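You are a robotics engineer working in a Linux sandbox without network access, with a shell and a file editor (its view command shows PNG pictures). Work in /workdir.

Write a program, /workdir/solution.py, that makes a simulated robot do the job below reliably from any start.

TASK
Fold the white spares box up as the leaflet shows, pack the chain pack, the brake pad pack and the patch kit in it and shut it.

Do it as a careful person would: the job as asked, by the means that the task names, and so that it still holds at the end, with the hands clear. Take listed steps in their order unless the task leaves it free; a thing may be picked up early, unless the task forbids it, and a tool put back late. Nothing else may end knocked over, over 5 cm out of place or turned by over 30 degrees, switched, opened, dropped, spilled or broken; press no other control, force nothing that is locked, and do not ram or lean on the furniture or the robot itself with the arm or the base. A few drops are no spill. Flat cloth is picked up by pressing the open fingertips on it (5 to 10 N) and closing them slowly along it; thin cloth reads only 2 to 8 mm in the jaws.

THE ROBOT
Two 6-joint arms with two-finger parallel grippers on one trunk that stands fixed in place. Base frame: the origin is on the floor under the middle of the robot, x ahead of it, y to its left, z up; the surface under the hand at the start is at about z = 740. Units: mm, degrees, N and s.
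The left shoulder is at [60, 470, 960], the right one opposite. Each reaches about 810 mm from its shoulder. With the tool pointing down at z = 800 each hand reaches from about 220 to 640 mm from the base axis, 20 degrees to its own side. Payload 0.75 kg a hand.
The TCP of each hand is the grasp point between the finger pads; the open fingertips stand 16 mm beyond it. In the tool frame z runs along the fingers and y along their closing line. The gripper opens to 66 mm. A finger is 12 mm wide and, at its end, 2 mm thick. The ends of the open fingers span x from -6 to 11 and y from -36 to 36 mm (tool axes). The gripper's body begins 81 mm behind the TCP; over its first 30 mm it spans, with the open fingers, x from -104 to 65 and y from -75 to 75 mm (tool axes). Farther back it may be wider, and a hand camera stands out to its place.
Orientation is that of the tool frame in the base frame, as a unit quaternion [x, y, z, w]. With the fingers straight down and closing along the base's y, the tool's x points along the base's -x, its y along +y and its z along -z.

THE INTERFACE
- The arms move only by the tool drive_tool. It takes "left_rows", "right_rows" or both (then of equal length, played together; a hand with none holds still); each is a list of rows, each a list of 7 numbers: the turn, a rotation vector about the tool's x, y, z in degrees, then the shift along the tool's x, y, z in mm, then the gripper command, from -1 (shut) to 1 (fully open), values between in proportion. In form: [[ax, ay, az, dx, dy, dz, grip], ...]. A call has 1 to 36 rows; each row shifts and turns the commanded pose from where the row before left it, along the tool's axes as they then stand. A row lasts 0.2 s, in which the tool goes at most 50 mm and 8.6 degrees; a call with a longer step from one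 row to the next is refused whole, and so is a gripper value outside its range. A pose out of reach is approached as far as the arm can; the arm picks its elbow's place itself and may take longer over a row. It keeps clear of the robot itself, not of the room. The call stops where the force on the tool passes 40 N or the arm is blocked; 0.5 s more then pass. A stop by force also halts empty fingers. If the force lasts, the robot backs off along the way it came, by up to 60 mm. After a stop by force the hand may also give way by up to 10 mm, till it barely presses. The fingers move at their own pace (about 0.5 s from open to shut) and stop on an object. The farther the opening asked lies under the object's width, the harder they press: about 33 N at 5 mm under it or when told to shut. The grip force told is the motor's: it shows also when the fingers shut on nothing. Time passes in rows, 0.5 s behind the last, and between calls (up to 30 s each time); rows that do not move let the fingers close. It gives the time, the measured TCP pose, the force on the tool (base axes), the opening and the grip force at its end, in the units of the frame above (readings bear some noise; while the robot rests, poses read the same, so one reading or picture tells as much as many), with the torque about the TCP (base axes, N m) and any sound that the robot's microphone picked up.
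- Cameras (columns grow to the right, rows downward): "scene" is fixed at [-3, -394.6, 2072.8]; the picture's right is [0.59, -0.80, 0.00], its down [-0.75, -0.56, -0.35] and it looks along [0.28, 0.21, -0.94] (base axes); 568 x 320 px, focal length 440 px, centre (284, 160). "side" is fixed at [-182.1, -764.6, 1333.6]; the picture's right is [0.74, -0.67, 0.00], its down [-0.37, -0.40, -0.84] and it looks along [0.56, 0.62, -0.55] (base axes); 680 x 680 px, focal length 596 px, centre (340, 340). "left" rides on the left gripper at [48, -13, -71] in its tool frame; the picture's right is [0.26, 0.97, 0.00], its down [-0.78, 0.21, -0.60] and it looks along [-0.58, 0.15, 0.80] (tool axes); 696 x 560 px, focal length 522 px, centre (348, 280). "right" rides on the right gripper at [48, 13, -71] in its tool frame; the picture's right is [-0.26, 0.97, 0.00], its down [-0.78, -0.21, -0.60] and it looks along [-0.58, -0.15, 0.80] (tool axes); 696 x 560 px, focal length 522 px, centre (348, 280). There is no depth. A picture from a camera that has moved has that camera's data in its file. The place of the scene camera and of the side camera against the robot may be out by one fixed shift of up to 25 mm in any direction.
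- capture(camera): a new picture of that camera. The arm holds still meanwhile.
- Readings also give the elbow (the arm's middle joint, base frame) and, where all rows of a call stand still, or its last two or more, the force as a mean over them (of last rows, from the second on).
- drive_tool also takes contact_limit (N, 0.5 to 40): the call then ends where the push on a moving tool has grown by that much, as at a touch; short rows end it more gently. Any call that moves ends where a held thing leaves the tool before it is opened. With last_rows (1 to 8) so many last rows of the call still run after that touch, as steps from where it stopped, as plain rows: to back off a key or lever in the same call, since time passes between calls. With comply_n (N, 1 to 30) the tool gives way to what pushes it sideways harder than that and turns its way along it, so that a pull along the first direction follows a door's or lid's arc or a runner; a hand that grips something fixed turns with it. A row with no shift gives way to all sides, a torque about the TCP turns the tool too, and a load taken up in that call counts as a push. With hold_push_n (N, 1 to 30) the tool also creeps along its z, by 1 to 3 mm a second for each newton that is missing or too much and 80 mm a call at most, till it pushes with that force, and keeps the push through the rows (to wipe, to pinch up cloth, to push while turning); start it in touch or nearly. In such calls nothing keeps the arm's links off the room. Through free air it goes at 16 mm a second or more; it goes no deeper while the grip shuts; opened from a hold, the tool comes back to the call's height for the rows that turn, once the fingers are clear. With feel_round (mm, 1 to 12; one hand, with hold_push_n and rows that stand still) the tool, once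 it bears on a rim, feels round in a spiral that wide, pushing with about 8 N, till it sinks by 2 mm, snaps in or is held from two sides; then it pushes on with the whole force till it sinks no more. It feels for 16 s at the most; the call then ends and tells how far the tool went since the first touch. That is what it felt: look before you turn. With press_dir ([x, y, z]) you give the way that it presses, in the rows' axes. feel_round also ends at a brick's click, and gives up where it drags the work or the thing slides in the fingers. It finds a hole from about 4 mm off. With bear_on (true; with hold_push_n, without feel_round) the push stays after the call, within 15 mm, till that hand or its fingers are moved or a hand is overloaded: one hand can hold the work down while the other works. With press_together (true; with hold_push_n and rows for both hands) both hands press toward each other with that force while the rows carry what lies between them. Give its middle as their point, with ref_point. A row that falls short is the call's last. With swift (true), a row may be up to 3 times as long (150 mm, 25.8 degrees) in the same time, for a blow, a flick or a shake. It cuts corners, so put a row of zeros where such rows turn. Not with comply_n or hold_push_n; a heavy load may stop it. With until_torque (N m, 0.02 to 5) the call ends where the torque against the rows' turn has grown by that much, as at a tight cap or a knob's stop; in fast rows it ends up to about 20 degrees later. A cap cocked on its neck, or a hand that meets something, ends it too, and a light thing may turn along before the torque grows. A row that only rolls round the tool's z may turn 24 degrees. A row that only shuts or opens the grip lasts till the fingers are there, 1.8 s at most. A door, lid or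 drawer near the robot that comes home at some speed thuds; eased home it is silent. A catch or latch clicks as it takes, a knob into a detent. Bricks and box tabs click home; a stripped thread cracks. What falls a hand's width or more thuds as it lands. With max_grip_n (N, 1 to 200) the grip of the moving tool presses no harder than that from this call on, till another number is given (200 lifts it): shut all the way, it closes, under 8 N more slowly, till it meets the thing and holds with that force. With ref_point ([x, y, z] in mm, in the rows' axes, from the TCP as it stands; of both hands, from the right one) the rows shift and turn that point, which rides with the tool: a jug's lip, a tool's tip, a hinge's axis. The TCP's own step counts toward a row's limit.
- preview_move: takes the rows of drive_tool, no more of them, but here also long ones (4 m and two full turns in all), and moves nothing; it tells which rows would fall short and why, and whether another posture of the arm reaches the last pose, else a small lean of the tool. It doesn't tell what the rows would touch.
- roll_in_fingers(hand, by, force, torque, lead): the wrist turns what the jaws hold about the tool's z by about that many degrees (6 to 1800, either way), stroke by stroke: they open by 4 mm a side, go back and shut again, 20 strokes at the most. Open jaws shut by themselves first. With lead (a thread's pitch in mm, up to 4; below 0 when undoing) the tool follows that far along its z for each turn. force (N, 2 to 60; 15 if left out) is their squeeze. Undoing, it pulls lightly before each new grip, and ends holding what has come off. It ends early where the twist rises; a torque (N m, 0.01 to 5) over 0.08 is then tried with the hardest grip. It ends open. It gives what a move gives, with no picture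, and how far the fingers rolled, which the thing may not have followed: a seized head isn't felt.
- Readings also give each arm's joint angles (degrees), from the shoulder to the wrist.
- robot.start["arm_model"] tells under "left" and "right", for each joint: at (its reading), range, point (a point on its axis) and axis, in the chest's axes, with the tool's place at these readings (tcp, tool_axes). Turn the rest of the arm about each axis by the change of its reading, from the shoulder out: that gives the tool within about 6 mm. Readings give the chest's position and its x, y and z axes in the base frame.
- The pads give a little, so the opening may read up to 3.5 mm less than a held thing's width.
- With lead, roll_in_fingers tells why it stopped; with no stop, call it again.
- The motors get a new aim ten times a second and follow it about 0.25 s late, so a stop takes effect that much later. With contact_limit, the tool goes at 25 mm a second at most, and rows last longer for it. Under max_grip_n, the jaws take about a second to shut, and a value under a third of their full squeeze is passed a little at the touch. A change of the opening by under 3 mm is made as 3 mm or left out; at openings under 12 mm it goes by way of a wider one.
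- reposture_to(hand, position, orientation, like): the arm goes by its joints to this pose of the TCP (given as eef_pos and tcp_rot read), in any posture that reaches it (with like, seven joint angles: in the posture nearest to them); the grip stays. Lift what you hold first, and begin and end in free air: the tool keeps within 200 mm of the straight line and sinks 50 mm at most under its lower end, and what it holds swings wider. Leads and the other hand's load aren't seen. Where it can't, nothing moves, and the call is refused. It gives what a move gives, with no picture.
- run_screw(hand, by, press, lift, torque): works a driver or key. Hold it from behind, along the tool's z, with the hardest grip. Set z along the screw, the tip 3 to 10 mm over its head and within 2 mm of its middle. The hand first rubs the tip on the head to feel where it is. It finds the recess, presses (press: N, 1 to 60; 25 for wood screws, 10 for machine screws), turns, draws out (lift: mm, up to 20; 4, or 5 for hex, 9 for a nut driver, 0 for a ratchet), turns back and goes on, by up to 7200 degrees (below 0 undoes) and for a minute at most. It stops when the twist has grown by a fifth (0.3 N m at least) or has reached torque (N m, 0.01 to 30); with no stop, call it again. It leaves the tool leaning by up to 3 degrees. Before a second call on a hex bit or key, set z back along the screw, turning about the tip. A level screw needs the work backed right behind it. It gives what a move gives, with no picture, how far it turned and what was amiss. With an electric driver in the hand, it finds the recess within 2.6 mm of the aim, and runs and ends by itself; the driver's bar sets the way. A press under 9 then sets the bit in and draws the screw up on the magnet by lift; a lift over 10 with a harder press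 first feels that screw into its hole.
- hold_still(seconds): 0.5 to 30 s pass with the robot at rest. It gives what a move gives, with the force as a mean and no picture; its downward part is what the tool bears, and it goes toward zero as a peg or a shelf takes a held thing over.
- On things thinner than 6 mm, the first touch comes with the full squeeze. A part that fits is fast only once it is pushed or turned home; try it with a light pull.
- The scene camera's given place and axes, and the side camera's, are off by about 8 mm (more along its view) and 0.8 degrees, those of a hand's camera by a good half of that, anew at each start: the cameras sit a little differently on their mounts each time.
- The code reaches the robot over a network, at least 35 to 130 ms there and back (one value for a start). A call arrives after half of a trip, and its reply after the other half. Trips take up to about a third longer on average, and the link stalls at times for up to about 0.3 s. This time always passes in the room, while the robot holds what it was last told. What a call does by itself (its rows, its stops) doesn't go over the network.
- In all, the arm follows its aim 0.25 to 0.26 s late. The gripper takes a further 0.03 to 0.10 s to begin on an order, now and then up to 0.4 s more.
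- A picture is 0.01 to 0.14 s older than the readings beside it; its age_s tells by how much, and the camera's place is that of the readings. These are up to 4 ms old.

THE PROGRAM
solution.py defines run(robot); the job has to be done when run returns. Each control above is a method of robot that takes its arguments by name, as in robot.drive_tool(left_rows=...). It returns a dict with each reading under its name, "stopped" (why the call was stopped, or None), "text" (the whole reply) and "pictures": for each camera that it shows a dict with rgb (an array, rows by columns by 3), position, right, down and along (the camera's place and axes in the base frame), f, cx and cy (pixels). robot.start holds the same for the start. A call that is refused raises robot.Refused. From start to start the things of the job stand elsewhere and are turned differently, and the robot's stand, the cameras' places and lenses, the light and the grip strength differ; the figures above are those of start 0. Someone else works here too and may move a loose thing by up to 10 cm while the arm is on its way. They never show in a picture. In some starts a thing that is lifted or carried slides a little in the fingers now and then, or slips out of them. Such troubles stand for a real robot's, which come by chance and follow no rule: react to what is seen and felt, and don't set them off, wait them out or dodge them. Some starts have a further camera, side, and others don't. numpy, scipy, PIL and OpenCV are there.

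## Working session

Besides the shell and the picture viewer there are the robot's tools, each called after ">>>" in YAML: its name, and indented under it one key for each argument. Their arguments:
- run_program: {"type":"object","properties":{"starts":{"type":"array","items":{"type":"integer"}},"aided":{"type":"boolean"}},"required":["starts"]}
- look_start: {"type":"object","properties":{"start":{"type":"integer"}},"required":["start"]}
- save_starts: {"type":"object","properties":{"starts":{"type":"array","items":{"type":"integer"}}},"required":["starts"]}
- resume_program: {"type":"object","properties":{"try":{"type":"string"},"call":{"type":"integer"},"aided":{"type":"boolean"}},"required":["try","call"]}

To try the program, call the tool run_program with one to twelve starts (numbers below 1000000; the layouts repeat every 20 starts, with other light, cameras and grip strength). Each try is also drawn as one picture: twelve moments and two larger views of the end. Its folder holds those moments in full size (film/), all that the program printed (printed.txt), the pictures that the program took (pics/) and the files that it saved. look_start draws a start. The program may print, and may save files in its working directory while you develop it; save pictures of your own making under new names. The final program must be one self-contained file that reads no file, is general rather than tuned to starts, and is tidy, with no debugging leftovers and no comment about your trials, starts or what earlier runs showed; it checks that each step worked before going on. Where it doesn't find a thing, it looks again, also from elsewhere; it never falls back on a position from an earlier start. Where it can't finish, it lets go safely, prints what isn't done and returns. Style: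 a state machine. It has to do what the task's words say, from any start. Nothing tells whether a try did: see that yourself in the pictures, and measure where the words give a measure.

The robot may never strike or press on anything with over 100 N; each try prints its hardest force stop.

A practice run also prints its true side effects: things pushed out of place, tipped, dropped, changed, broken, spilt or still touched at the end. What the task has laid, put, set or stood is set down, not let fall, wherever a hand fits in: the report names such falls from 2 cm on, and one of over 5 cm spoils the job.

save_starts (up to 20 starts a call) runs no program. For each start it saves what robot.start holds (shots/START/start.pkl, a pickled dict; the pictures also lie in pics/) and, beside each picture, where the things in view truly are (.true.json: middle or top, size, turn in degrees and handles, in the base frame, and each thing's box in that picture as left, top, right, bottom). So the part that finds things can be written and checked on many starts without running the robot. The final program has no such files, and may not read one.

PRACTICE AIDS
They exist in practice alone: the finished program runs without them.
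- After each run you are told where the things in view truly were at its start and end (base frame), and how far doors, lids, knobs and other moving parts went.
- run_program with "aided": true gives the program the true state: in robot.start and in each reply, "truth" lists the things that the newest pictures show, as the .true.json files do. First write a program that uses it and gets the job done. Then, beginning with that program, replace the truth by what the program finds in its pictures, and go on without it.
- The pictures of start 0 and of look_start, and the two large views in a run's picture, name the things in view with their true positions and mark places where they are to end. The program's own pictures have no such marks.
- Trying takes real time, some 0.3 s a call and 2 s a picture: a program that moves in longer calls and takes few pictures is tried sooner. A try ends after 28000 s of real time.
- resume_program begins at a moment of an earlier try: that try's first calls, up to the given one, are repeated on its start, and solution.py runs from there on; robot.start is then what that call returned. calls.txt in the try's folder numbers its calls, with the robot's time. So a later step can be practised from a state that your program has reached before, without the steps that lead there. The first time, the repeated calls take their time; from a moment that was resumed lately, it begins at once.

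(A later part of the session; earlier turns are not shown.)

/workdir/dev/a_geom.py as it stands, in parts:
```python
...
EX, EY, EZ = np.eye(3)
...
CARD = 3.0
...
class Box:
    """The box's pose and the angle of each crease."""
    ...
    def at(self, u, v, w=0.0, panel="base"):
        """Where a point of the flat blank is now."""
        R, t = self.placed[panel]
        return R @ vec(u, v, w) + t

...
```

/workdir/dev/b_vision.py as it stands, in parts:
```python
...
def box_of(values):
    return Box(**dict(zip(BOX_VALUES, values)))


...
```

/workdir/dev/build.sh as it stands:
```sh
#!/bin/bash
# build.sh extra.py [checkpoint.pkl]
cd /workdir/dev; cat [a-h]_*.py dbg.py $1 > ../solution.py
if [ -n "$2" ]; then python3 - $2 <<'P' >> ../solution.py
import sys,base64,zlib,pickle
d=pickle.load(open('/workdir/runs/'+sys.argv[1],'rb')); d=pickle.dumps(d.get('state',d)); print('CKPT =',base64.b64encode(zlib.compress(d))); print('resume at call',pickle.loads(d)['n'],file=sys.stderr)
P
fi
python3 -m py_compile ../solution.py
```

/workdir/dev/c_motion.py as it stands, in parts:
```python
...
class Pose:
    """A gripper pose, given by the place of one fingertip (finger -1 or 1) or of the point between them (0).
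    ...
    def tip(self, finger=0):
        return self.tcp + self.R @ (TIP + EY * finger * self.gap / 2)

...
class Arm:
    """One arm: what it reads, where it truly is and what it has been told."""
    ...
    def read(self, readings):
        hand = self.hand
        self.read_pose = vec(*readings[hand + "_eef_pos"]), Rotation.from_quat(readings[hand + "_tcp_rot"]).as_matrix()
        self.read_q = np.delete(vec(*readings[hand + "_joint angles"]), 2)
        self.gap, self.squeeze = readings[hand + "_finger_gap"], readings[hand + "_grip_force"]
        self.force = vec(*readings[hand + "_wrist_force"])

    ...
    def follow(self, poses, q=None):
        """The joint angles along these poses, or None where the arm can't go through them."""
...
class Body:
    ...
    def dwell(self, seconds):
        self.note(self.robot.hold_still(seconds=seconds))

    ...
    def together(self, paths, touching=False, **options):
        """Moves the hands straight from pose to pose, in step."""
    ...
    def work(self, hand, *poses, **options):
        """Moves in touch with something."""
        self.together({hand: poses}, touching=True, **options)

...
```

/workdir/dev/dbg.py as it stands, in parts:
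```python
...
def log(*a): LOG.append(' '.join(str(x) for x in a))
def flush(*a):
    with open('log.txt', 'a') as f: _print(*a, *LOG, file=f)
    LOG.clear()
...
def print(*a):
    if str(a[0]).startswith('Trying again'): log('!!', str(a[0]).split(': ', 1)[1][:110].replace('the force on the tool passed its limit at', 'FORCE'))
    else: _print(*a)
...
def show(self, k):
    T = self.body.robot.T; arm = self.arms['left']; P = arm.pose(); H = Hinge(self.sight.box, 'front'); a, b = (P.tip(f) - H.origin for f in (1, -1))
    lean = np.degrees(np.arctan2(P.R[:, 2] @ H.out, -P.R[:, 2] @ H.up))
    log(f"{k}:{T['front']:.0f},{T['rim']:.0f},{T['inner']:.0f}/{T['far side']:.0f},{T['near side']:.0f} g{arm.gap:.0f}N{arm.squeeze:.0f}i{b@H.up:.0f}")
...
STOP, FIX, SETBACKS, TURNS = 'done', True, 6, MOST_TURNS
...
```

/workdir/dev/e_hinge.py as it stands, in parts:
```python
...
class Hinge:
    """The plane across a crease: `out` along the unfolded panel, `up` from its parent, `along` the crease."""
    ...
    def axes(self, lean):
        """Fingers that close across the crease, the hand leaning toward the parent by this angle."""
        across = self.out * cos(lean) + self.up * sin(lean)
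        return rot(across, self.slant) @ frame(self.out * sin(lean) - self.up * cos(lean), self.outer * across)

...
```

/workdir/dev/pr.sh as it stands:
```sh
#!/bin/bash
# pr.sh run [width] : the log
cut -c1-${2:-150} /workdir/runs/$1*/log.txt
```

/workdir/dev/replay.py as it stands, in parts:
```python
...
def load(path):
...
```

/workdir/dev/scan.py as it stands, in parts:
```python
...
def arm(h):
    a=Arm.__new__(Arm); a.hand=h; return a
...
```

>>> resume_program:
  try: "075_start2"
  call: 233
  aided: true

```text
start 2: the program ran to its end; ended at 931 s after 187 calls; force stops 0; side effects: none; picture: runs/076_start2/film.png
truly, at the start (base frame, mm): white spares box middle [361.0, -222.0, 741.0], turned -175.0 degrees; chain pack middle [466.0, 124.0, 759.0], turned -79.0 degrees; white spares box inside top [361.0, -224.0, 743.0], turned -175.0 degrees; brake pad pack middle [380.0, 109.0, 758.0], turned -82.0 degrees; patch kit middle [296.0, 95.0, 758.0], turned -86.0 degrees; white spares box front wall middle [353.0, -114.0, 741.0], turned to -0.0 degrees (shut 90.0, open 0.0); white spares box wall top middle [350.0, -85.0, 741.0], turned to -0.0 degrees (shut 90.0, open 0.0); spares board middle [380.0, 109.0, 744.0], turned -80.0 degrees; white spares box right front ear middle [230.0, -125.0, 741.0], turned to -0.0 degrees (shut 90.0, open 0.0); white spares box inner wall middle [348.0, -55.0, 741.0], turned to -0.0 degrees (shut 90.0, open 0.0); white spares box right side middle [238.0, -232.0, 741.0], turned to 0.0 degrees (shut 90.0, open 0.0); white spares box left front ear middle [475.0, -105.0, 741.0], turned to -0.0 degrees (shut 90.0, open 0.0); white spares box left side middle [484.0, -213.0, 741.0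], turned to 0.0 degrees (shut 90.0, open 0.0); white spares box back wall middle [370.0, -330.0, 741.0], turned to -0.0 degrees (shut 90.0, open 0.0); white spares box right back ear middle [247.0, -339.0, 741.0], turned to 0.0 degrees (shut 90.0, open 0.0); white spares box left back ear middle [492.0, -320.0, 741.0], turned to 0.0 degrees (shut 90.0, open 0.0)
truly, at the end (base frame, mm): white spares box middle [330.0, -144.0, 741.0], turned 176.0 degrees; chain pack middle [466.0, 124.0, 759.0], turned -79.0 degrees; white spares box inside top [330.0, -146.0, 743.0], turned 176.0 degrees; brake pad pack middle [380.0, 109.0, 758.0], turned -82.0 degrees; patch kit middle [296.0, 95.0, 758.0], turned -86.0 degrees; white spares box left side middle [428.0, -151.0, 768.0], turned to 88.2 degrees (shut 90.0, open 0.0); white spares box left front ear middle [404.0, -69.0, 769.0], turned to 86.3 degrees (shut 90.0, open 0.0); white spares box left back ear middle [393.0, -225.0, 769.0], turned to 93.4 degrees (shut 90.0, open 0.0); white spares box inner wall middle [338.0, -44.0, 803.0], turned to 85.2 degrees (shut 90.0, open 0.0); white spares box wall top middle [339.0, -26.0, 784.0], turned to 7.6 degrees (shut 90.0, open 0.0); white spares box front wall middle [338.0, -45.0, 762.0], turned to 48.6 degrees (shut 90.0, open 0.0); white spares box back wall middle [323.0, -252.0, 742.0], turned to 1.5 degrees (shut 90.0, open 0.0); white spares box right front ear middle [269.0, -60.0, 768.0], turned to 88.4 degrees (shut 90.0, open 0.0); white spares box right back ear middle [257.0, -216.0, 768.0], turned to 92.6 degrees (shut 90.0, open 0.0); white spares box right side middle [234.0, -137.0, 768.0], turned to 89.1 degrees (shut 90.0, open 0.0); white spares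 box left lid wing middle [427.0, -366.0, 744.0], turned to 0.2 degrees (shut 90.0, open 0.0)
truly, parts that move: white spares box front wall turns from 90 (shut) to 0 (open) degrees: -0 at the start, -1.4 to 89.8 on the way, 48.6 at the end; white spares box wall top turns from 90 (shut) to 0 (open) degrees: -0 at the start, -0.1 to 20.9 on the way, 7.6 at the end; white spares box right front ear turns from 90 (shut) to 0 (open) degrees: -0 at the start, -30.5 to 150 on the way, 88.4 at the end; white spares box inner wall turns from 90 (shut) to 0 (open) degrees: -0 at the start, -0.1 to 143.3 on the way, 85.2 at the end; white spares box right side turns from 90 (shut) to 0 (open) degrees: 0 at the start, 0 to 148.9 on the way, 89.1 at the end; white spares box left front ear turns from 90 (shut) to 0 (open) degrees: -0 at the start, -25.8 to 150.1 on the way, 86.3 at the end; white spares box left side turns from 90 (shut) to 0 (open) degrees: 0 at the start, 0 to 147.1 on the way, 88.2 at the end; white spares box back wall turns from 90 (shut) to 0 (open) degrees: -0 at the start, -1.1 to 3.7 on the way, 1.5 at the end
```

```bash
cd /workdir/dev; ./pr.sh 076 1200
```

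```text
241 thumb inner  > y=-251  <236r x+12 NFE-5 > s2F18 -0,0,-0/g48/N0/A-5/F17 <243lr NFE-5 >
250 thumb inner  > y=-258  s2F17 -0,0,0/g49/N0/A-5/F18
259 thumb inner  > y=-266 yaw=2 inner=12  s2F17 -0,13,36/g52/N4/A-5/F18
268 thumb inner  > y=-275 inner=23  s2F20 -0,9,52/g50/N6/A-6/F19
282 lever  > rim=8 inner=54 | -0,19,95 <285lr rim+24 > FIX rim+24
297 lever  > inner=85 || <291l x+11 > -0,15,143 <300lr rim+27 > FIX rim+25
310 thumb front  > y=-283 yaw=5 front=16  s4F25 44,11,90/g57/N7/A-4/F20
318 carry  > y=-254 yaw=0 
327 thumb front  > y=-267 front=29  s3F27 64,9,85/g52/N10/A-6/F18
== front @329 t=759
335 carry  > x=336 y=-141 yaw=-4 |
352 roll_  > y=-162 front=36 | (slip) b:72,10,107/88,89 g47N2i54  !! stopped in row 4 (left hand): the held thing left the tool; the commanded pose is now the measured one <355lr front-5 rim+50 > FIX rim+50
361 carry  > y=-142 
== turned @376 t=856 b:90,9,101/88,89 g44N1i48 (slip) (slip) e:89,13,134/89,90 g28N4i24
409 roll_  > x=323 y=-150 front=49 FFE=86 | d:83,11,118/90,90 g39N1i4 1:83,8,120/90,90 g38N19i5 -14:77,8,114/90,90 g43N21i13 0:80,3,121/91,91 g39N21i4 -14:72,6,114/91,91 g42N21i14 0:76,4,117/92,92 g41N21i12 -14:65,3,115/90,90 g41N21i22 0:66,6,112/90,90 g43N21i9 -14:57,6,107/89,89 g43N21i24 0:69,9,110/91,90 g43N21i4 d:70,9,110/90,89 g43N13i3 1:68,9,110/90,90 g43N20i9 -14:62,4,106/88,89 g43N21i25 0:70,9,110/90,90 g43N21i3 -14:58,6,107/88,89 g43N21i24 0:70,9,111/91,91 g43N20i4 -14:58,6,108/89,89 g43N21i23 0:70,8,111/91,91 g43N21i3 -14:57,6,108/89,89 g43N21i23 0:70,8,111/91,91 g43N20i3 d:71,9,110/90,90 g43N8i3 1:69,9,110/90,90 g42N21i8 -14:64,2,107/88,89 g42N21i23 0:71,8,111/92,91 g42N20i3 -14:60,4,109/88,89 g42N20i22 0:72,8,112/92,91 g42N19i3 -14:59,5,110/88,89 g42N19i23 0:72,8,112/92,91 g42N19i4 -14:60,4,110/88,89 g42N19i21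 0:72,7,112/92,91 g42N19i3 <412lr front-8 rim+51 > FIX rim+51
418 carry  > x=330 y=-144  <414r front-7 >
x=330 y=-144 yaw=-4 front=49 rim=8 NFE=88 inner=85 NS=89 FFE=86 FS=88 NBE=93 FBE=93
```

```bash
cd /workdir/dev
cat > z.py <<'E'
SETBACKS=3; STOP='wings'
def begin(job):
    self=job.folds; arm, work, hinge = self.arms["left"], self.body.work, Hinge(self.sight.box, "front", -20, 1, 0)
    job.lookout.pressing.add('right')
    def astride(height, lean, gap, **options):
        return Pose(hinge.at(CARD / 2, height), hinge.axes(lean), gap, hinge.outer, **options)
    def sh(k): show(self,k); log(f"y{self.body.robot.T['y']:.0f}", arm.force.round()[1:], self.arms['right'].force.round()[1:], self.body.clicks); flush()
    a=self.arms['right'].aim; work('right', Pose(a.tip(), a.R, a.gap, push=-22*EZ-6*hinge.out))
    work("left", astride(10, -4, 38, pace=5), astride(3, 0, 41, pace=3), *[astride(2, 0, 41, push=-12 * EZ)] * 2); sh('d')
    work("left", astride(2, 0, 32, pace=3, push=-6 * EZ), *[astride(2, 0, 24, grip=0, pace=3, push=-3 * EZ)] * 2); sh(1)
    self.body.dwell(6); sh('dwell')
    work("left", *[astride(2, 0, 24, grip=0, pace=3, push=-3 * EZ+16*hinge.out)] * 2); sh('pull')
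    for lean, press, pull in ((-7, 4, 16), (-14, 4, 16), (0, 14, 16), (-14, 4, 16), (0, 14, 8), (-14, 4, 16), (0, 14, 0), (-14, 4, 16), (0, 14, 0)):
        if self.body.clicks < 2:
            work("left", astride(2, lean, arm.gap, grip=0, push=-press * EZ+pull*hinge.out, pace=6)); sh(lean)
    return True
E
./build.sh z.py 075_start2/ck_turned.pkl
```

```text
resume at call 325
```

>>> resume_program:
  try: "075_start2"
  call: 325
  aided: true

```text
start 2: the program crashed; ended at 754 s after 1 calls; force stops 0; side effects: spares box front is still touched; spares box inner is still touched; spares box back is still touched; picture: runs/077_start2/film.png
truly, at the start (base frame, mm): white spares box middle [361.0, -222.0, 741.0], turned -175.0 degrees; chain pack middle [466.0, 124.0, 759.0], turned -79.0 degrees; white spares box inside top [361.0, -224.0, 743.0], turned -175.0 degrees; brake pad pack middle [380.0, 109.0, 758.0], turned -82.0 degrees; patch kit middle [296.0, 95.0, 758.0], turned -86.0 degrees; white spares box front wall middle [353.0, -114.0, 741.0], turned to -0.0 degrees (shut 90.0, open 0.0); white spares box wall top middle [350.0, -85.0, 741.0], turned to -0.0 degrees (shut 90.0, open 0.0); spares board middle [380.0, 109.0, 744.0], turned -80.0 degrees; white spares box right front ear middle [230.0, -125.0, 741.0], turned to -0.0 degrees (shut 90.0, open 0.0); white spares box inner wall middle [348.0, -55.0, 741.0], turned to -0.0 degrees (shut 90.0, open 0.0); white spares box right side middle [238.0, -232.0, 741.0], turned to 0.0 degrees (shut 90.0, open 0.0); white spares box left front ear middle [475.0, -105.0, 741.0], turned to -0.0 degrees (shut 90.0, open 0.0); white spares box left side middle [484.0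, -213.0, 741.0], turned to 0.0 degrees (shut 90.0, open 0.0); white spares box back wall middle [370.0, -330.0, 741.0], turned to -0.0 degrees (shut 90.0, open 0.0); white spares box right back ear middle [247.0, -339.0, 741.0], turned to 0.0 degrees (shut 90.0, open 0.0); white spares box left back ear middle [492.0, -320.0, 741.0], turned to 0.0 degrees (shut 90.0, open 0.0)
truly, at the end (base frame, mm): white spares box middle [340.0, -144.0, 743.0], turned 177.0 degrees; chain pack middle [466.0, 124.0, 759.0], turned -79.0 degrees; white spares box inside top [339.0, -146.0, 744.0], turned 177.0 degrees; brake pad pack middle [380.0, 109.0, 758.0], turned -82.0 degrees; patch kit middle [296.0, 95.0, 758.0], turned -86.0 degrees; white spares box back wall middle [334.0, -252.0, 741.0], turned to 1.0 degrees (shut 90.0, open 0.0); white spares box inner wall middle [343.0, -82.0, 774.0], turned to 52.7 degrees (shut 90.0, open 0.0); white spares box front wall middle [344.0, -62.0, 771.0], turned to 88.6 degrees (shut 90.0, open 0.0); white spares box wall top middle [344.0, -66.0, 797.0], turned to 97.3 degrees (shut 90.0, open 0.0); white spares box right front ear middle [277.0, -62.0, 771.0], turned to 89.6 degrees (shut 90.0, open 0.0); white spares box right back ear middle [268.0, -217.0, 768.0], turned to 92.7 degrees (shut 90.0, open 0.0); white spares box left back ear middle [402.0, -225.0, 768.0], turned to 91.9 degrees (shut 90.0, open 0.0); white spares box left front ear middle [411.0, -70.0, 771.0], turned to 89.6 degrees (shut 90.0, open 0.0); white spares box right side middle [243.0, -139.0, 770.0], turned to 90.5 degrees (shut 90.0, open 0.0); white spares box lid middle [328.0, -355.0, 741.0], turned to 0.0 degrees (shut 90.0, open 0.0);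 white spares box left side middle [436.0, -150.0, 770.0], turned to 90.5 degrees (shut 90.0, open 0.0)
truly, parts that move: white spares box front wall turns from 90 (shut) to 0 (open) degrees: -0 at the start, -0.1 to 88.6 on the way, 88.6 at the end; white spares box wall top turns from 90 (shut) to 0 (open) degrees: -0 at the start, -0.1 to 131.3 on the way, 97.3 at the end; white spares box right front ear turns from 90 (shut) to 0 (open) degrees: -0 at the start, -0 to 92.4 on the way, 89.6 at the end; white spares box inner wall turns from 90 (shut) to 0 (open) degrees: -0 at the start, -0 to 52.7 on the way, 52.7 at the end; white spares box right side turns from 90 (shut) to 0 (open) degrees: 0 at the start, 0 to 90.5 on the way, 90.5 at the end; white spares box left front ear turns from 90 (shut) to 0 (open) degrees: -0 at the start, -0 to 93.2 on the way, 89.6 at the end; white spares box left side turns from 90 (shut) to 0 (open) degrees: 0 at the start, 0 to 90.7 on the way, 90.5 at the end; white spares box back wall turns from 90 (shut) to 0 (open) degrees: -0 at the start, -0.3 to 1 on the way, 1 at the end
Traceback (most recent call last):
  File "solution.py", line 2029, in run
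    if not begin(job): job.run()
           ~~~~~^^^^^
  File "solution.py", line 2040, in begin
    work("left", astride(10, -4, 38, pace=5), astride(3, 0, 41, pace=3), *[astride(2, 0, 41, push=-12 * EZ)] * 2); sh('d')
    ~~~~^^^^^^^^^^^^^^^^^^^^^^^^^^^^^^^^^^^^^^^^^^^^^^^^^^^^^^^^^^^^^^^^^^^^^^^^^^^^^^^^^^^^^^^^^^^^^^^^^^^^^^^^^
  File "solution.py", line 829, in work
    self.together({hand: poses}, touching=True, **options)
    ~~~~~~~~~~~~~^^^^^^^^^^^^^^^^^^^^^^^^^^^^^^^^^^^^^^^^^
  File "solution.py", line 822, in together
    self.play(steps, aims, touching, options)
    ~~~~~~~~~^^^^^^^^^^^^^^^^^^^^^^^^^^^^^^^^
  File "solution.py", line 794, in play
    plans = {hand: self.arms[hand].rows(steps[hand][:36]) for hand in steps}
                   ~~~~~~~~~~~~~~~~~~~~^^^^^^^^^^^^^^^^^^
  File "solution.py", line 742, in rows
    raise OutOfReach("a pose is out of reach")
<run_path>.OutOfReach: a pose is out of reach
```

```bash
cd /workdir/dev; ./pr.sh 077 1200
```

```text
x=340 y=-144 yaw=-3 front=89 rim=97 NFE=90 inner=53 NS=90 FFE=90 FS=90 NBE=93 FBE=92
```

```bash
cd /workdir/dev; python3 - <<'E'
s=open('z.py').read()
s=s.replace("    job.lookout.pressing.add","    hinge=min((Hinge(self.sight.box,'front',-20,1,sl) for sl in (0,-10,-20)), key=lambda h: abs(h.axes(-2)-arm.aim.R).max()); log('slant',hinge.slant)\n    job.lookout.pressing.add")
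open('z.py','w').write(s)
E
./build.sh z.py 075_start2/ck_turned.pkl
```

```text
resume at call 325
```

>>> resume_program:
  try: "075_start2"
  call: 325
  aided: true

```text
start 2: the program ran to its end; ended at 781 s after 14 calls; force stops 0; side effects: spares box is still touched; spares box front is still touched; spares box inner is still touched; spares box back is still touched; picture: runs/078_start2/film.png
truly, at the start (base frame, mm): white spares box middle [361.0, -222.0, 741.0], turned -175.0 degrees; chain pack middle [466.0, 124.0, 759.0], turned -79.0 degrees; white spares box inside top [361.0, -224.0, 743.0], turned -175.0 degrees; brake pad pack middle [380.0, 109.0, 758.0], turned -82.0 degrees; patch kit middle [296.0, 95.0, 758.0], turned -86.0 degrees; white spares box front wall middle [353.0, -114.0, 741.0], turned to -0.0 degrees (shut 90.0, open 0.0); white spares box wall top middle [350.0, -85.0, 741.0], turned to -0.0 degrees (shut 90.0, open 0.0); spares board middle [380.0, 109.0, 744.0], turned -80.0 degrees; white spares box right front ear middle [230.0, -125.0, 741.0], turned to -0.0 degrees (shut 90.0, open 0.0); white spares box inner wall middle [348.0, -55.0, 741.0], turned to -0.0 degrees (shut 90.0, open 0.0); white spares box right side middle [238.0, -232.0, 741.0], turned to 0.0 degrees (shut 90.0, open 0.0); white spares box left front ear middle [475.0, -105.0, 741.0], turned to -0.0 degrees (shut 90.0, open 0.0); white spares box left side middle [484.0, -213.0, 741.0], turned to 0.0 degrees (shut 90.0, open 0.0); white spares box back wall middle [370.0, -330.0, 741.0], turned to -0.0 degrees (shut 90.0, open 0.0); white spares box right back ear middle [247.0, -339.0, 741.0], turned to 0.0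 degrees (shut 90.0, open 0.0); white spares box left back ear middle [492.0, -320.0, 741.0], turned to 0.0 degrees (shut 90.0, open 0.0)
truly, at the end (base frame, mm): white spares box middle [348.0, -135.0, 741.0], turned 175.0 degrees; chain pack middle [466.0, 124.0, 759.0], turned -79.0 degrees; white spares box inside top [348.0, -137.0, 743.0], turned 175.0 degrees; brake pad pack middle [380.0, 109.0, 758.0], turned -82.0 degrees; patch kit middle [296.0, 95.0, 758.0], turned -86.0 degrees; white spares box back wall middle [338.0, -243.0, 741.0], turned to -0.0 degrees (shut 90.0, open 0.0); white spares box inner wall middle [354.0, -70.0, 775.0], turned to 91.2 degrees (shut 90.0, open 0.0); white spares box front wall middle [356.0, -53.0, 768.0], turned to 87.4 degrees (shut 90.0, open 0.0); white spares box wall top middle [356.0, -55.0, 796.0], turned to 61.7 degrees (shut 90.0, open 0.0); white spares box right back ear middle [274.0, -205.0, 768.0], turned to 92.7 degrees (shut 90.0, open 0.0); white spares box left back ear middle [408.0, -219.0, 768.0], turned to 91.9 degrees (shut 90.0, open 0.0); white spares box lid middle [328.0, -346.0, 741.0], turned to 0.0 degrees (shut 90.0, open 0.0); white spares box right side middle [252.0, -126.0, 768.0], turned to 90.5 degrees (shut 90.0, open 0.0); white spares box left side middle [444.0, -145.0, 768.0], turned to 90.4 degrees (shut 90.0, open 0.0); white spares box right lid wing middle [216.0, -338.0, 742.0], turned to 0.4 degrees (shut 90.0, open 0.0); white spares box left lid wing middle [440.0, -360.0, 742.0], turned to 0.0 degrees (shut 90.0, open 0.0)
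truly, parts that move: white spares box front wall turns from 90 (shut) to 0 (open) degrees: -0 at the start, -0 to 88.6 on the way, 87.4 at the end; white spares box wall top turns from 90 (shut) to 0 (open) degrees: -0 at the start, -0 to 97.3 on the way, 61.7 at the end; white spares box right front ear turns from 90 (shut) to 0 (open) degrees: -0 at the start, -0 to -0 on the way, -0 at the end; white spares box inner wall turns from 90 (shut) to 0 (open) degrees: -0 at the start, -0 to 101.8 on the way, 91.2 at the end; white spares box right side turns from 90 (shut) to 0 (open) degrees: 0 at the start, 0 to 90.5 on the way, 90.5 at the end; white spares box left front ear turns from 90 (shut) to 0 (open) degrees: -0 at the start, -0 to -0 on the way, -0 at the end; white spares box left side turns from 90 (shut) to 0 (open) degrees: 0 at the start, 0 to 90.5 on the way, 90.4 at the end; white spares box back wall turns from 90 (shut) to 0 (open) degrees: -0 at the start, -0.3 to 1.6 on the way, -0 at the end
```

```bash
cd /workdir/dev; ./pr.sh 078 1200
```

```text
slant -10 d:88,96,44/90,90 g42N1i3 y-148 [10.  4.] [ 1. 12.] 0
1:87,83,62/90,90 g37N19i4 y-144 [-19.  -7.] [5. 8.] 0
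dwell:87,73,74/90,90 g35N19i5 y-144 [-9. -7.] [4. 8.] 0
pull:87,72,76/90,90 g35N18i6 y-135 [-19.  -1.] [4. 7.] 0
-7:87,69,80/90,90 g34N17i3 y-133 [-17.  -1.] [5. 8.] 0
-14:88,61,93/90,90 g31N19i7 y-132 [-12.   2.] [5. 7.] 0
0:87,70,82/90,90 g33N21i3 y-132 [ 7. 14.] [4. 7.] 0
-14:88,57,97/90,90 g31N19i7 y-131 [-10.   3.] [4. 8.] 0
0:87,66,86/90,90 g32N21i2 y-133 [16. 15.] [ 1. 11.] 0
-14:88,55,100/90,90 g30N18i7 y-132 [-16.   0.] [5. 9.] 0
0:87,63,90/90,90 g32N20i3 y-136 [22. 12.] [-3. 12.] 0
-14:88,54,102/90,90 g30N17i7 y-132 [-17.  -2.] [5. 9.] 0
0:87,62,91/90,90 g31N20i2 y-135 [23. 13.] [-2. 14.] 0
x=348 y=-135 yaw=-5 front=87 rim=62 NFE=90 inner=91 NS=90 FFE=90 FS=90 NBE=93 FBE=92
```

```bash
cd /workdir/dev; cat > z.py <<'E'
SETBACKS=3; STOP='wings'
def begin(job):
    self=job.folds; arm, work = self.arms["left"], self.body.work
    hinge=min((Hinge(self.sight.box,'front',-20,1,sl) for sl in (0,-10,-20)), key=lambda h: abs(h.axes(-2)-arm.aim.R).max())
    def astride(height, lean, gap, **options):
        return Pose(hinge.at(CARD / 2, height), hinge.axes(lean), gap, hinge.outer, **options)
    def sh(k): show(self,k); log(f"y{self.body.robot.T['y']:.0f}", arm.force.round()[1:], self.arms['right'].force.round()[1:], self.body.clicks, f"{self.body.robot.T['tilt']:.0f}"); flush()
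    a=self.arms['right'].aim
    work("left", astride(10, -2, 38, pace=5), astride(4, 5, 41, pace=3), *[astride(4, 6, 41, push=-12 * EZ)] * 2); sh('d')
    work("left", astride(4, 7, 32, pace=3, push=-10 * EZ), *[astride(3, 7, 24, grip=0, pace=3, push=-10 * EZ)] * 2); sh(1)
    for lean, press, pull in ((-14, 6, 0), (7, 16, 0), (-14, 6, 0), (7, 16, 0), (-14, 6, 0), (7, 16, 14), (-14, 6, 14), (7, 16, 14), (-14, 6, 14), (7, 16, 0), (-14, 6, 0), (7, 16, 0)):
        if self.body.clicks < 2:
            self.body.together({"left": [astride(2, lean, arm.gap, grip=0, push=-press * EZ+pull*hinge.out, pace=6)],
                "right": [Pose(a.tip(), a.R, a.gap, push=-(16+pull/2)*EZ-pull*hinge.out)]}, touching=True); sh(lean)
    return True
E
./build.sh z.py 075_start2/ck_turned.pkl
```

```text
resume at call 325
```

>>> resume_program:
  try: "075_start2"
  call: 325
  aided: true

```text
start 2: the program crashed; ended at 753 s after 0 calls; force stops 0; side effects: spares box front is still touched; spares box inner is still touched; spares box back is still touched; picture: runs/079_start2/film.png
truly, at the start (base frame, mm): white spares box middle [361.0, -222.0, 741.0], turned -175.0 degrees; chain pack middle [466.0, 124.0, 759.0], turned -79.0 degrees; white spares box inside top [361.0, -224.0, 743.0], turned -175.0 degrees; brake pad pack middle [380.0, 109.0, 758.0], turned -82.0 degrees; patch kit middle [296.0, 95.0, 758.0], turned -86.0 degrees; white spares box front wall middle [353.0, -114.0, 741.0], turned to -0.0 degrees (shut 90.0, open 0.0); white spares box wall top middle [350.0, -85.0, 741.0], turned to -0.0 degrees (shut 90.0, open 0.0); spares board middle [380.0, 109.0, 744.0], turned -80.0 degrees; white spares box right front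 ear middle [230.0, -125.0, 741.0], turned to -0.0 degrees (shut 90.0, open 0.0); white spares box inner wall middle [348.0, -55.0, 741.0], turned to -0.0 degrees (shut 90.0, open 0.0); white spares box right side middle [238.0, -232.0, 741.0], turned to 0.0 degrees (shut 90.0, open 0.0); white spares box left front ear middle [475.0, -105.0, 741.0], turned to -0.0 degrees (shut 90.0, open 0.0); white spares box left side middle [484.0, -213.0, 741.0], turned to 0.0 degrees (shut 90.0, open 0.0); white spares box back wall middle [370.0, -330.0, 741.0], turned to -0.0 degrees (shut 90.0, open 0.0); white spares box right back ear middle [247.0, -339.0, 741.0], turned to 0.0 degrees (shut 90.0, open 0.0); white spares box left back ear middle [492.0, -320.0, 741.0], turned to 0.0 degrees (shut 90.0, open 0.0)
truly, at the end (base frame, mm): white spares box middle [340.0, -144.0, 743.0], turned 177.0 degrees; chain pack middle [466.0, 124.0, 759.0], turned -79.0 degrees; white spares box inside top [340.0, -146.0, 744.0], turned 177.0 degrees; brake pad pack middle [380.0, 109.0, 758.0], turned -82.0 degrees; patch kit middle [296.0, 95.0, 758.0], turned -86.0 degrees; white spares box back wall middle [334.0, -252.0, 741.0], turned to 1.0 degrees (shut 90.0, open 0.0); white spares box inner wall middle [343.0, -82.0, 774.0], turned to 52.7 degrees (shut 90.0, open 0.0); white spares box front wall middle [344.0, -62.0, 771.0], turned to 88.6 degrees (shut 90.0, open 0.0); white spares box wall top middle [344.0, -66.0, 797.0], turned to 97.3 degrees (shut 90.0, open 0.0); white spares box right back ear middle [268.0, -217.0, 768.0], turned to 92.7 degrees (shut 90.0, open 0.0); white spares box left back ear middle [402.0, -225.0, 768.0], turned to 91.9 degrees (shut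 90.0, open 0.0); white spares box right side middle [244.0, -139.0, 770.0], turned to 90.5 degrees (shut 90.0, open 0.0); white spares box lid middle [328.0, -355.0, 741.0], turned to 0.0 degrees (shut 90.0, open 0.0); white spares box left side middle [436.0, -150.0, 770.0], turned to 90.5 degrees (shut 90.0, open 0.0); white spares box right lid wing middle [215.0, -352.0, 742.0], turned to 0.4 degrees (shut 90.0, open 0.0); white spares box left lid wing middle [440.0, -365.0, 742.0], turned to 0.0 degrees (shut 90.0, open 0.0)
truly, parts that move: white spares box front wall turns from 90 (shut) to 0 (open) degrees: -0 at the start, -0 to 88.6 on the way, 88.6 at the end; white spares box wall top turns from 90 (shut) to 0 (open) degrees: -0 at the start, -0 to 97.3 on the way, 97.3 at the end; white spares box right front ear turns from 90 (shut) to 0 (open) degrees: -0 at the start, -0 to -0 on the way, -0 at the end; white spares box inner wall turns from 90 (shut) to 0 (open) degrees: -0 at the start, -0 to 52.7 on the way, 52.7 at the end; white spares box right side turns from 90 (shut) to 0 (open) degrees: 0 at the start, 0 to 90.5 on the way, 90.5 at the end; white spares box left front ear turns from 90 (shut) to 0 (open) degrees: -0 at the start, -0 to -0 on the way, -0 at the end; white spares box left side turns from 90 (shut) to 0 (open) degrees: 0 at the start, 0 to 90.5 on the way, 90.5 at the end; white spares box back wall turns from 90 (shut) to 0 (open) degrees: -0 at the start, -0 to 1 on the way, 1 at the end
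Traceback (most recent call last):
  File "solution.py", line 2029, in run
    if not begin(job): job.run()
           ~~~~~^^^^^
  File "solution.py", line 2040, in begin
    work("left", astride(10, -2, 38, pace=5), astride(4, 5, 41, pace=3), *[astride(4, 6, 41, push=-12 * EZ)] * 2); sh('d')
    ~~~~^^^^^^^^^^^^^^^^^^^^^^^^^^^^^^^^^^^^^^^^^^^^^^^^^^^^^^^^^^^^^^^^^^^^^^^^^^^^^^^^^^^^^^^^^^^^^^^^^^^^^^^^^
  File "solution.py", line 829, in work
    self.together({hand: poses}, touching=True, **options)
    ~~~~~~~~~~~~~^^^^^^^^^^^^^^^^^^^^^^^^^^^^^^^^^^^^^^^^^
  File "solution.py", line 822, in together
    self.play(steps, aims, touching, options)
    ~~~~~~~~~^^^^^^^^^^^^^^^^^^^^^^^^^^^^^^^^
  File "solution.py", line 794, in play
    plans = {hand: self.arms[hand].rows(steps[hand][:36]) for hand in steps}
                   ~~~~~~~~~~~~~~~~~~~~^^^^^^^^^^^^^^^^^^
  File "solution.py", line 742, in rows
    raise OutOfReach("a pose is out of reach")
<run_path>.OutOfReach: a pose is out of reach
```

```bash
cd /workdir/dev; ./pr.sh 079 1200
```

```text
x=340 y=-144 yaw=-3 front=89 rim=97 NFE=90 inner=53 NS=90 FFE=90 FS=90 NBE=93 FBE=92
```

```bash
cd /workdir/dev; python3 - <<'E'
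s=open('z.py').read()
s=s.replace("hinge=min((Hinge(self.sight.box,'front',-20,1,sl) for sl in (0,-10,-20)), key=lambda h: abs(h.axes(-2)-arm.aim.R).max())","hinge=Hinge(self.sight.box,'front',-20,1,-24)")
open('z.py','w').write(s)
E
cat scan.py | head -45; cat > s1.py <<'E'
exec(open('replay.py').read().split("if __name__")[0])
A=Arm.__new__(Arm); A.hand='left'
for x,y in ((345,-134),(357,-146),(335,-146),(330,-130)):
  for sl in (-10,-20,-25,-30):
    h=Hinge(Box(x=x,y=y,yaw=-3),'front',-20,1,sl)
    print(x,y,sl,[ (lambda p: None if p is None else int(p[0][2]))(A.follow([Pose(h.at(1.5,3),h.axes(l),g,1)])) for l,g in ((0,41),(7,41),(7,14),(-14,14))])
E
python3 s1.py
```

```text
"""offline reach scans: cost(op,args,box)"""
import sys,glob,types
src=''.join(open(f).read() for f in sorted(glob.glob('/workdir/dev/[a-h]_*.py'))+['/workdir/dev/dbg.py']); exec(compile(src,'sol','exec'))
from scipy.optimize import nnls
class Got(Exception): pass
def arm(h):
    a=Arm.__new__(Arm); a.hand=h; return a
def plans(op,args,box,**kw):
    """the plan and ways of an op"""
    F=Folds.__new__(Folds); F.arms={h:arm(h) for h in HANDS}; F.sight=types.SimpleNamespace(box=box); F.body=types.SimpleNamespace(work=None); out=[]
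    def ap(hand,plan,ways,height=100): out.extend([hand,plan,ways,height]); raise Got()
    F.approach=ap
    try: getattr(F,op)(*args,**kw)
    except Got: return out
def chosen(op,args,box,**kw):
    hand,plan,ways,height=plans(op,args,box,**kw); A=arm(hand); R=[]
    for toll,*way in ways:
        P=plan(box,*way); P=[P[0].shifted(height*EZ)]+P; R.append((toll+A.strain(P),way,P))
    return sorted(R,key=lambda r:r[0])
def cost(op,args,box,**kw):
    c,way,P=chosen(op,args,box,**kw)[0]
    return '-' if c==np.inf else f'{c:.0f} '+','.join(map(str,way))
def table(ops,base,xs,ys,yaws=(0,)):
    for x in xs:
        for y in ys:
            for yaw in yaws:
                print(x,y,yaw,' | '.join(cost(op,a,Box(**{**base,'x':x,'y':y,'yaw':yaw})).ljust(14) for op,*a in ops))
def why(op,args,box):
    hand,plan,ways,height=plans(op,args,box); A=arm(hand)
    for toll,*way in ways:
        P=plan(box,*way); P=[P[0].shifted(height*EZ)]+P; c=A.strain(P)
        if c<np.inf: q=A.follow(P); print(way,round(c),'q',q.min(0).round(),q.max(0).round()); continue
        k=next(k for k in range(1,len(P)+1) if A.follow(P[:k]) is None)-1
        q=joints_for(hand,P[k].tcp,P[k].R); q0=A.follow(P[:k]) if k else None
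        print(way,'fails at',k,'of',len(P),None if q is None else q.round(),'prev',None if q0 is None else q0[-1].round(),(GRIPPER_BODY[hand]@P[k].R.T+P[k].tcp)[:,2].min().round())
def hull_gap(A,B):
    D=(A[:,None]-B[None]).reshape(-1,3); w=nnls(np.vstack([D.T,np.full(len(D),1e3)]),vec(0,0,0,1e3))[0]; return np.linalg.norm(D.T@w/w.sum())
PART='f f F F rail cam d405 body foot upper fore'.split()
def solids(h,pose): return [p@pose.R.T+pose.tcp for p in gripper_parts(h,pose.gap)]+arm_parts(h,joints_for(h,pose.tcp,pose.R))
def apart(left,right):
    d,i,j=min((hull_gap(a,b),i,j) for i,a in enumerate(solids('left',left)) for j,b in enumerate(solids('right',right)) if i not in(8,9) and j not in (8,9))
    return round(d),PART[i],PART[j]
345 -134 -10 [39, None, None, 69]
345 -134 -20 [49, 33, 43, 74]
345 -134 -25 [53, 39, 47, 76]
345 -134 -30 [56, 43, 51, 78]
357 -146 -10 [None, None, None, 62]
357 -146 -20 [39, None, None, 69]
357 -146 -25 [44, None, 37, 71]
357 -146 -30 [48, None, 42, 72]
335 -146 -10 [33, None, None, 66]
335 -146 -20 [44, None, 37, 72]
335 -146 -25 [48, None, 42, 74]
335 -146 -30 [51, 37, 46, 75]
330 -130 -10 [46, None, 38, 73]
330 -130 -20 [54, 40, 48, 78]
330 -130 -25 [57, 45, 52, 80]
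330 -130 -30 [60, 48, 55, 81]
```

```bash
cd /workdir/dev; python3 - <<'E'
exec(open('replay.py').read().split("if __name__")[0])
st=pickle.load(open('../runs/075_start2/ck_turned.pkl','rb')); b=box_of(st['sight']['values']); print(b['x'],b['y'],b['yaw'])
A=Arm.__new__(Arm); A.hand='left'
for al in (-20,-35):
  for sl in (-20,-25,-30,-35):
    h=Hinge(b,'front',al,1,sl)
    print(al,sl,[ (lambda p: None if p is None else int(p[0][2]))(A.follow([Pose(h.at(1.5,3),h.axes(l),g,1)])) for l,g in ((0,41),(4,41),(7,41),(7,14),(-14,14))])
E
```

```text
346.0873685666397 -139.65259910746946 -2.310507887374483
-20 -20 [46, 36, None, 38, 72]
-20 -25 [49, 41, 33, 43, 74]
-20 -30 [52, 45, 38, 47, 76]
-20 -35 [55, 48, 42, 50, 77]
-35 -20 [49, 40, 32, 42, 75]
-35 -25 [52, 44, 37, 46, 76]
-35 -30 [55, 48, 42, 50, 78]
-35 -35 [57, 50, 45, 53, 78]
```

```bash
cd /workdir/dev; sed -i "s/'front',-20,1,-24/'front',-28,1,-27/; s/astride(4, 7, 32/astride(4, 6, 32/; s/astride(3, 7, 24/astride(3, 6, 24/; s/astride(4, 6, 41/astride(4, 4, 41/; s/astride(4, 5, 41/astride(4, 4, 41/" z.py; ./build.sh z.py 075_start2/ck_turned.pkl
```

```text
resume at call 325
```

>>> resume_program:
  try: "075_start2"
  call: 325
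  aided: true

```text
start 2: the program ran to its end; ended at 775 s after 10 calls; force stops 0; side effects: spares box is still touched; spares box front is still touched; spares box inner is still touched; spares box back is still touched; picture: runs/080_start2/film.png
truly, at the start (base frame, mm): white spares box middle [361.0, -222.0, 741.0], turned -175.0 degrees; chain pack middle [466.0, 124.0, 759.0], turned -79.0 degrees; white spares box inside top [361.0, -224.0, 743.0], turned -175.0 degrees; brake pad pack middle [380.0, 109.0, 758.0], turned -82.0 degrees; patch kit middle [296.0, 95.0, 758.0], turned -86.0 degrees; white spares box front wall middle [353.0, -114.0, 741.0], turned to -0.0 degrees (shut 90.0, open 0.0); white spares box wall top middle [350.0, -85.0, 741.0], turned to -0.0 degrees (shut 90.0, open 0.0); spares board middle [380.0, 109.0, 744.0], turned -80.0 degrees; white spares box right front ear middle [230.0, -125.0, 741.0], turned to -0.0 degrees (shut 90.0, open 0.0); white spares box inner wall middle [348.0, -55.0, 741.0], turned to -0.0 degrees (shut 90.0, open 0.0); white spares box right side middle [238.0, -232.0, 741.0], turned to 0.0 degrees (shut 90.0, open 0.0); white spares box left front ear middle [475.0, -105.0, 741.0], turned to -0.0 degrees (shut 90.0, open 0.0); white spares box left side middle [484.0, -213.0, 741.0], turned to 0.0 degrees (shut 90.0, open 0.0); white spares box back wall middle [370.0, -330.0, 741.0], turned to -0.0 degrees (shut 90.0, open 0.0); white spares box right back ear middle [247.0, -339.0, 741.0], turned to 0.0 degrees (shut 90.0, open 0.0); white spares box left back ear middle [492.0, -320.0, 741.0], turned to 0.0 degrees (shut 90.0, open 0.0)
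truly, at the end (base frame, mm): white spares box middle [336.0, -137.0, 741.0], turned 177.0 degrees; chain pack middle [466.0, 124.0, 759.0], turned -79.0 degrees; white spares box inside top [336.0, -139.0, 743.0], turned 177.0 degrees; brake pad pack middle [380.0, 109.0, 758.0], turned -82.0 degrees; patch kit middle [296.0, 95.0, 758.0], turned -86.0 degrees; white spares box back wall middle [330.0, -245.0, 741.0], turned to -0.0 degrees (shut 90.0, open 0.0); white spares box inner wall middle [340.0, -62.0, 769.0], turned to 97.6 degrees (shut 90.0, open 0.0); white spares box front wall middle [340.0, -56.0, 768.0], turned to 90.5 degrees (shut 90.0, open 0.0); white spares box wall top middle [340.0, -60.0, 795.0], turned to 82.9 degrees (shut 90.0, open 0.0); white spares box left back ear middle [400.0, -218.0, 769.0], turned to 91.9 degrees (shut 90.0, open 0.0); white spares box right back ear middle [265.0, -210.0, 768.0], turned to 92.7 degrees (shut 90.0, open 0.0); white spares box lid middle [325.0, -348.0, 741.0], turned to 0.0 degrees (shut 90.0, open 0.0); white spares box right side middle [240.0, -132.0, 768.0], turned to 89.9 degrees (shut 90.0, open 0.0); white spares box left side middle [433.0, -142.0, 768.0], turned to 88.9 degrees (shut 90.0, open 0.0); white spares box left lid wing middle [437.0, -357.0, 742.0], turned to 0.2 degrees (shut 90.0, open 0.0); white spares box right lid wing middle [213.0, -346.0, 742.0], turned to 0.4 degrees (shut 90.0, open 0.0)
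truly, parts that move: white spares box front wall turns from 90 (shut) to 0 (open) degrees: -0 at the start, -0 to 90.5 on the way, 90.5 at the end; white spares box wall top turns from 90 (shut) to 0 (open) degrees: -0 at the start, -0 to 97.3 on the way, 82.9 at the end; white spares box right front ear turns from 90 (shut) to 0 (open) degrees: -0 at the start, -0 to -0 on the way, -0 at the end; white spares box inner wall turns from 90 (shut) to 0 (open) degrees: -0 at the start, -0 to 108.8 on the way, 97.6 at the end; white spares box right side turns from 90 (shut) to 0 (open) degrees: 0 at the start, 0 to 90.5 on the way, 89.9 at the end; white spares box left front ear turns from 90 (shut) to 0 (open) degrees: -0 at the start, -0 to -0 on the way, -0 at the end; white spares box left side turns from 90 (shut) to 0 (open) degrees: 0 at the start, 0 to 90.5 on the way, 88.9 at the end; white spares box back wall turns from 90 (shut) to 0 (open) degrees: -0 at the start, -4.1 to 0.9 on the way, -0 at the end
```

```bash
cd /workdir/dev; ./pr.sh 080 1200
```

```text
d:89,97,47/90,90 g42N0i4 y-145 [12.  8.] [-1.  1.] 0 0
1:89,96,64/90,90 g27N19i5 y-146 [-5.  0.] [0. 0.] 0 0
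-14:89,95,66/90,90 g25N17i8 y-144 [-8. -3.] [0. 3.] 0 0
7:89,94,67/90,90 g26N20i4 y-148 [12. 13.] [-0.  1.] 0 0
-14:89,81,86/90,90 g20N19i7 y-146 [-5. -2.] [0. 3.] 0 0
7:89,79,88/90,90 g21N21i5 y-147 [10. 11.] [0. 2.] 0 0
-14:89,70,105/89,90 g15N21i6 y-147 [-12.  -3.] [-1.  7.] 0 1
7:90,69,109/89,90 g12N17i5 y-145 [-2. 14.] [11. 12.] 0 0
-14:90,76,103/89,90 g14N21i6 y-139 [-23.  -2.] [11. 14.] 0 1
7:90,83,98/89,90 g10N16i4 y-137 [ 8. 18.] [ 8. 12.] 2 0
x=336 y=-137 yaw=-3 front=90 rim=83 NFE=90 inner=98 NS=90 FFE=90 FS=89 NBE=93 FBE=92
```

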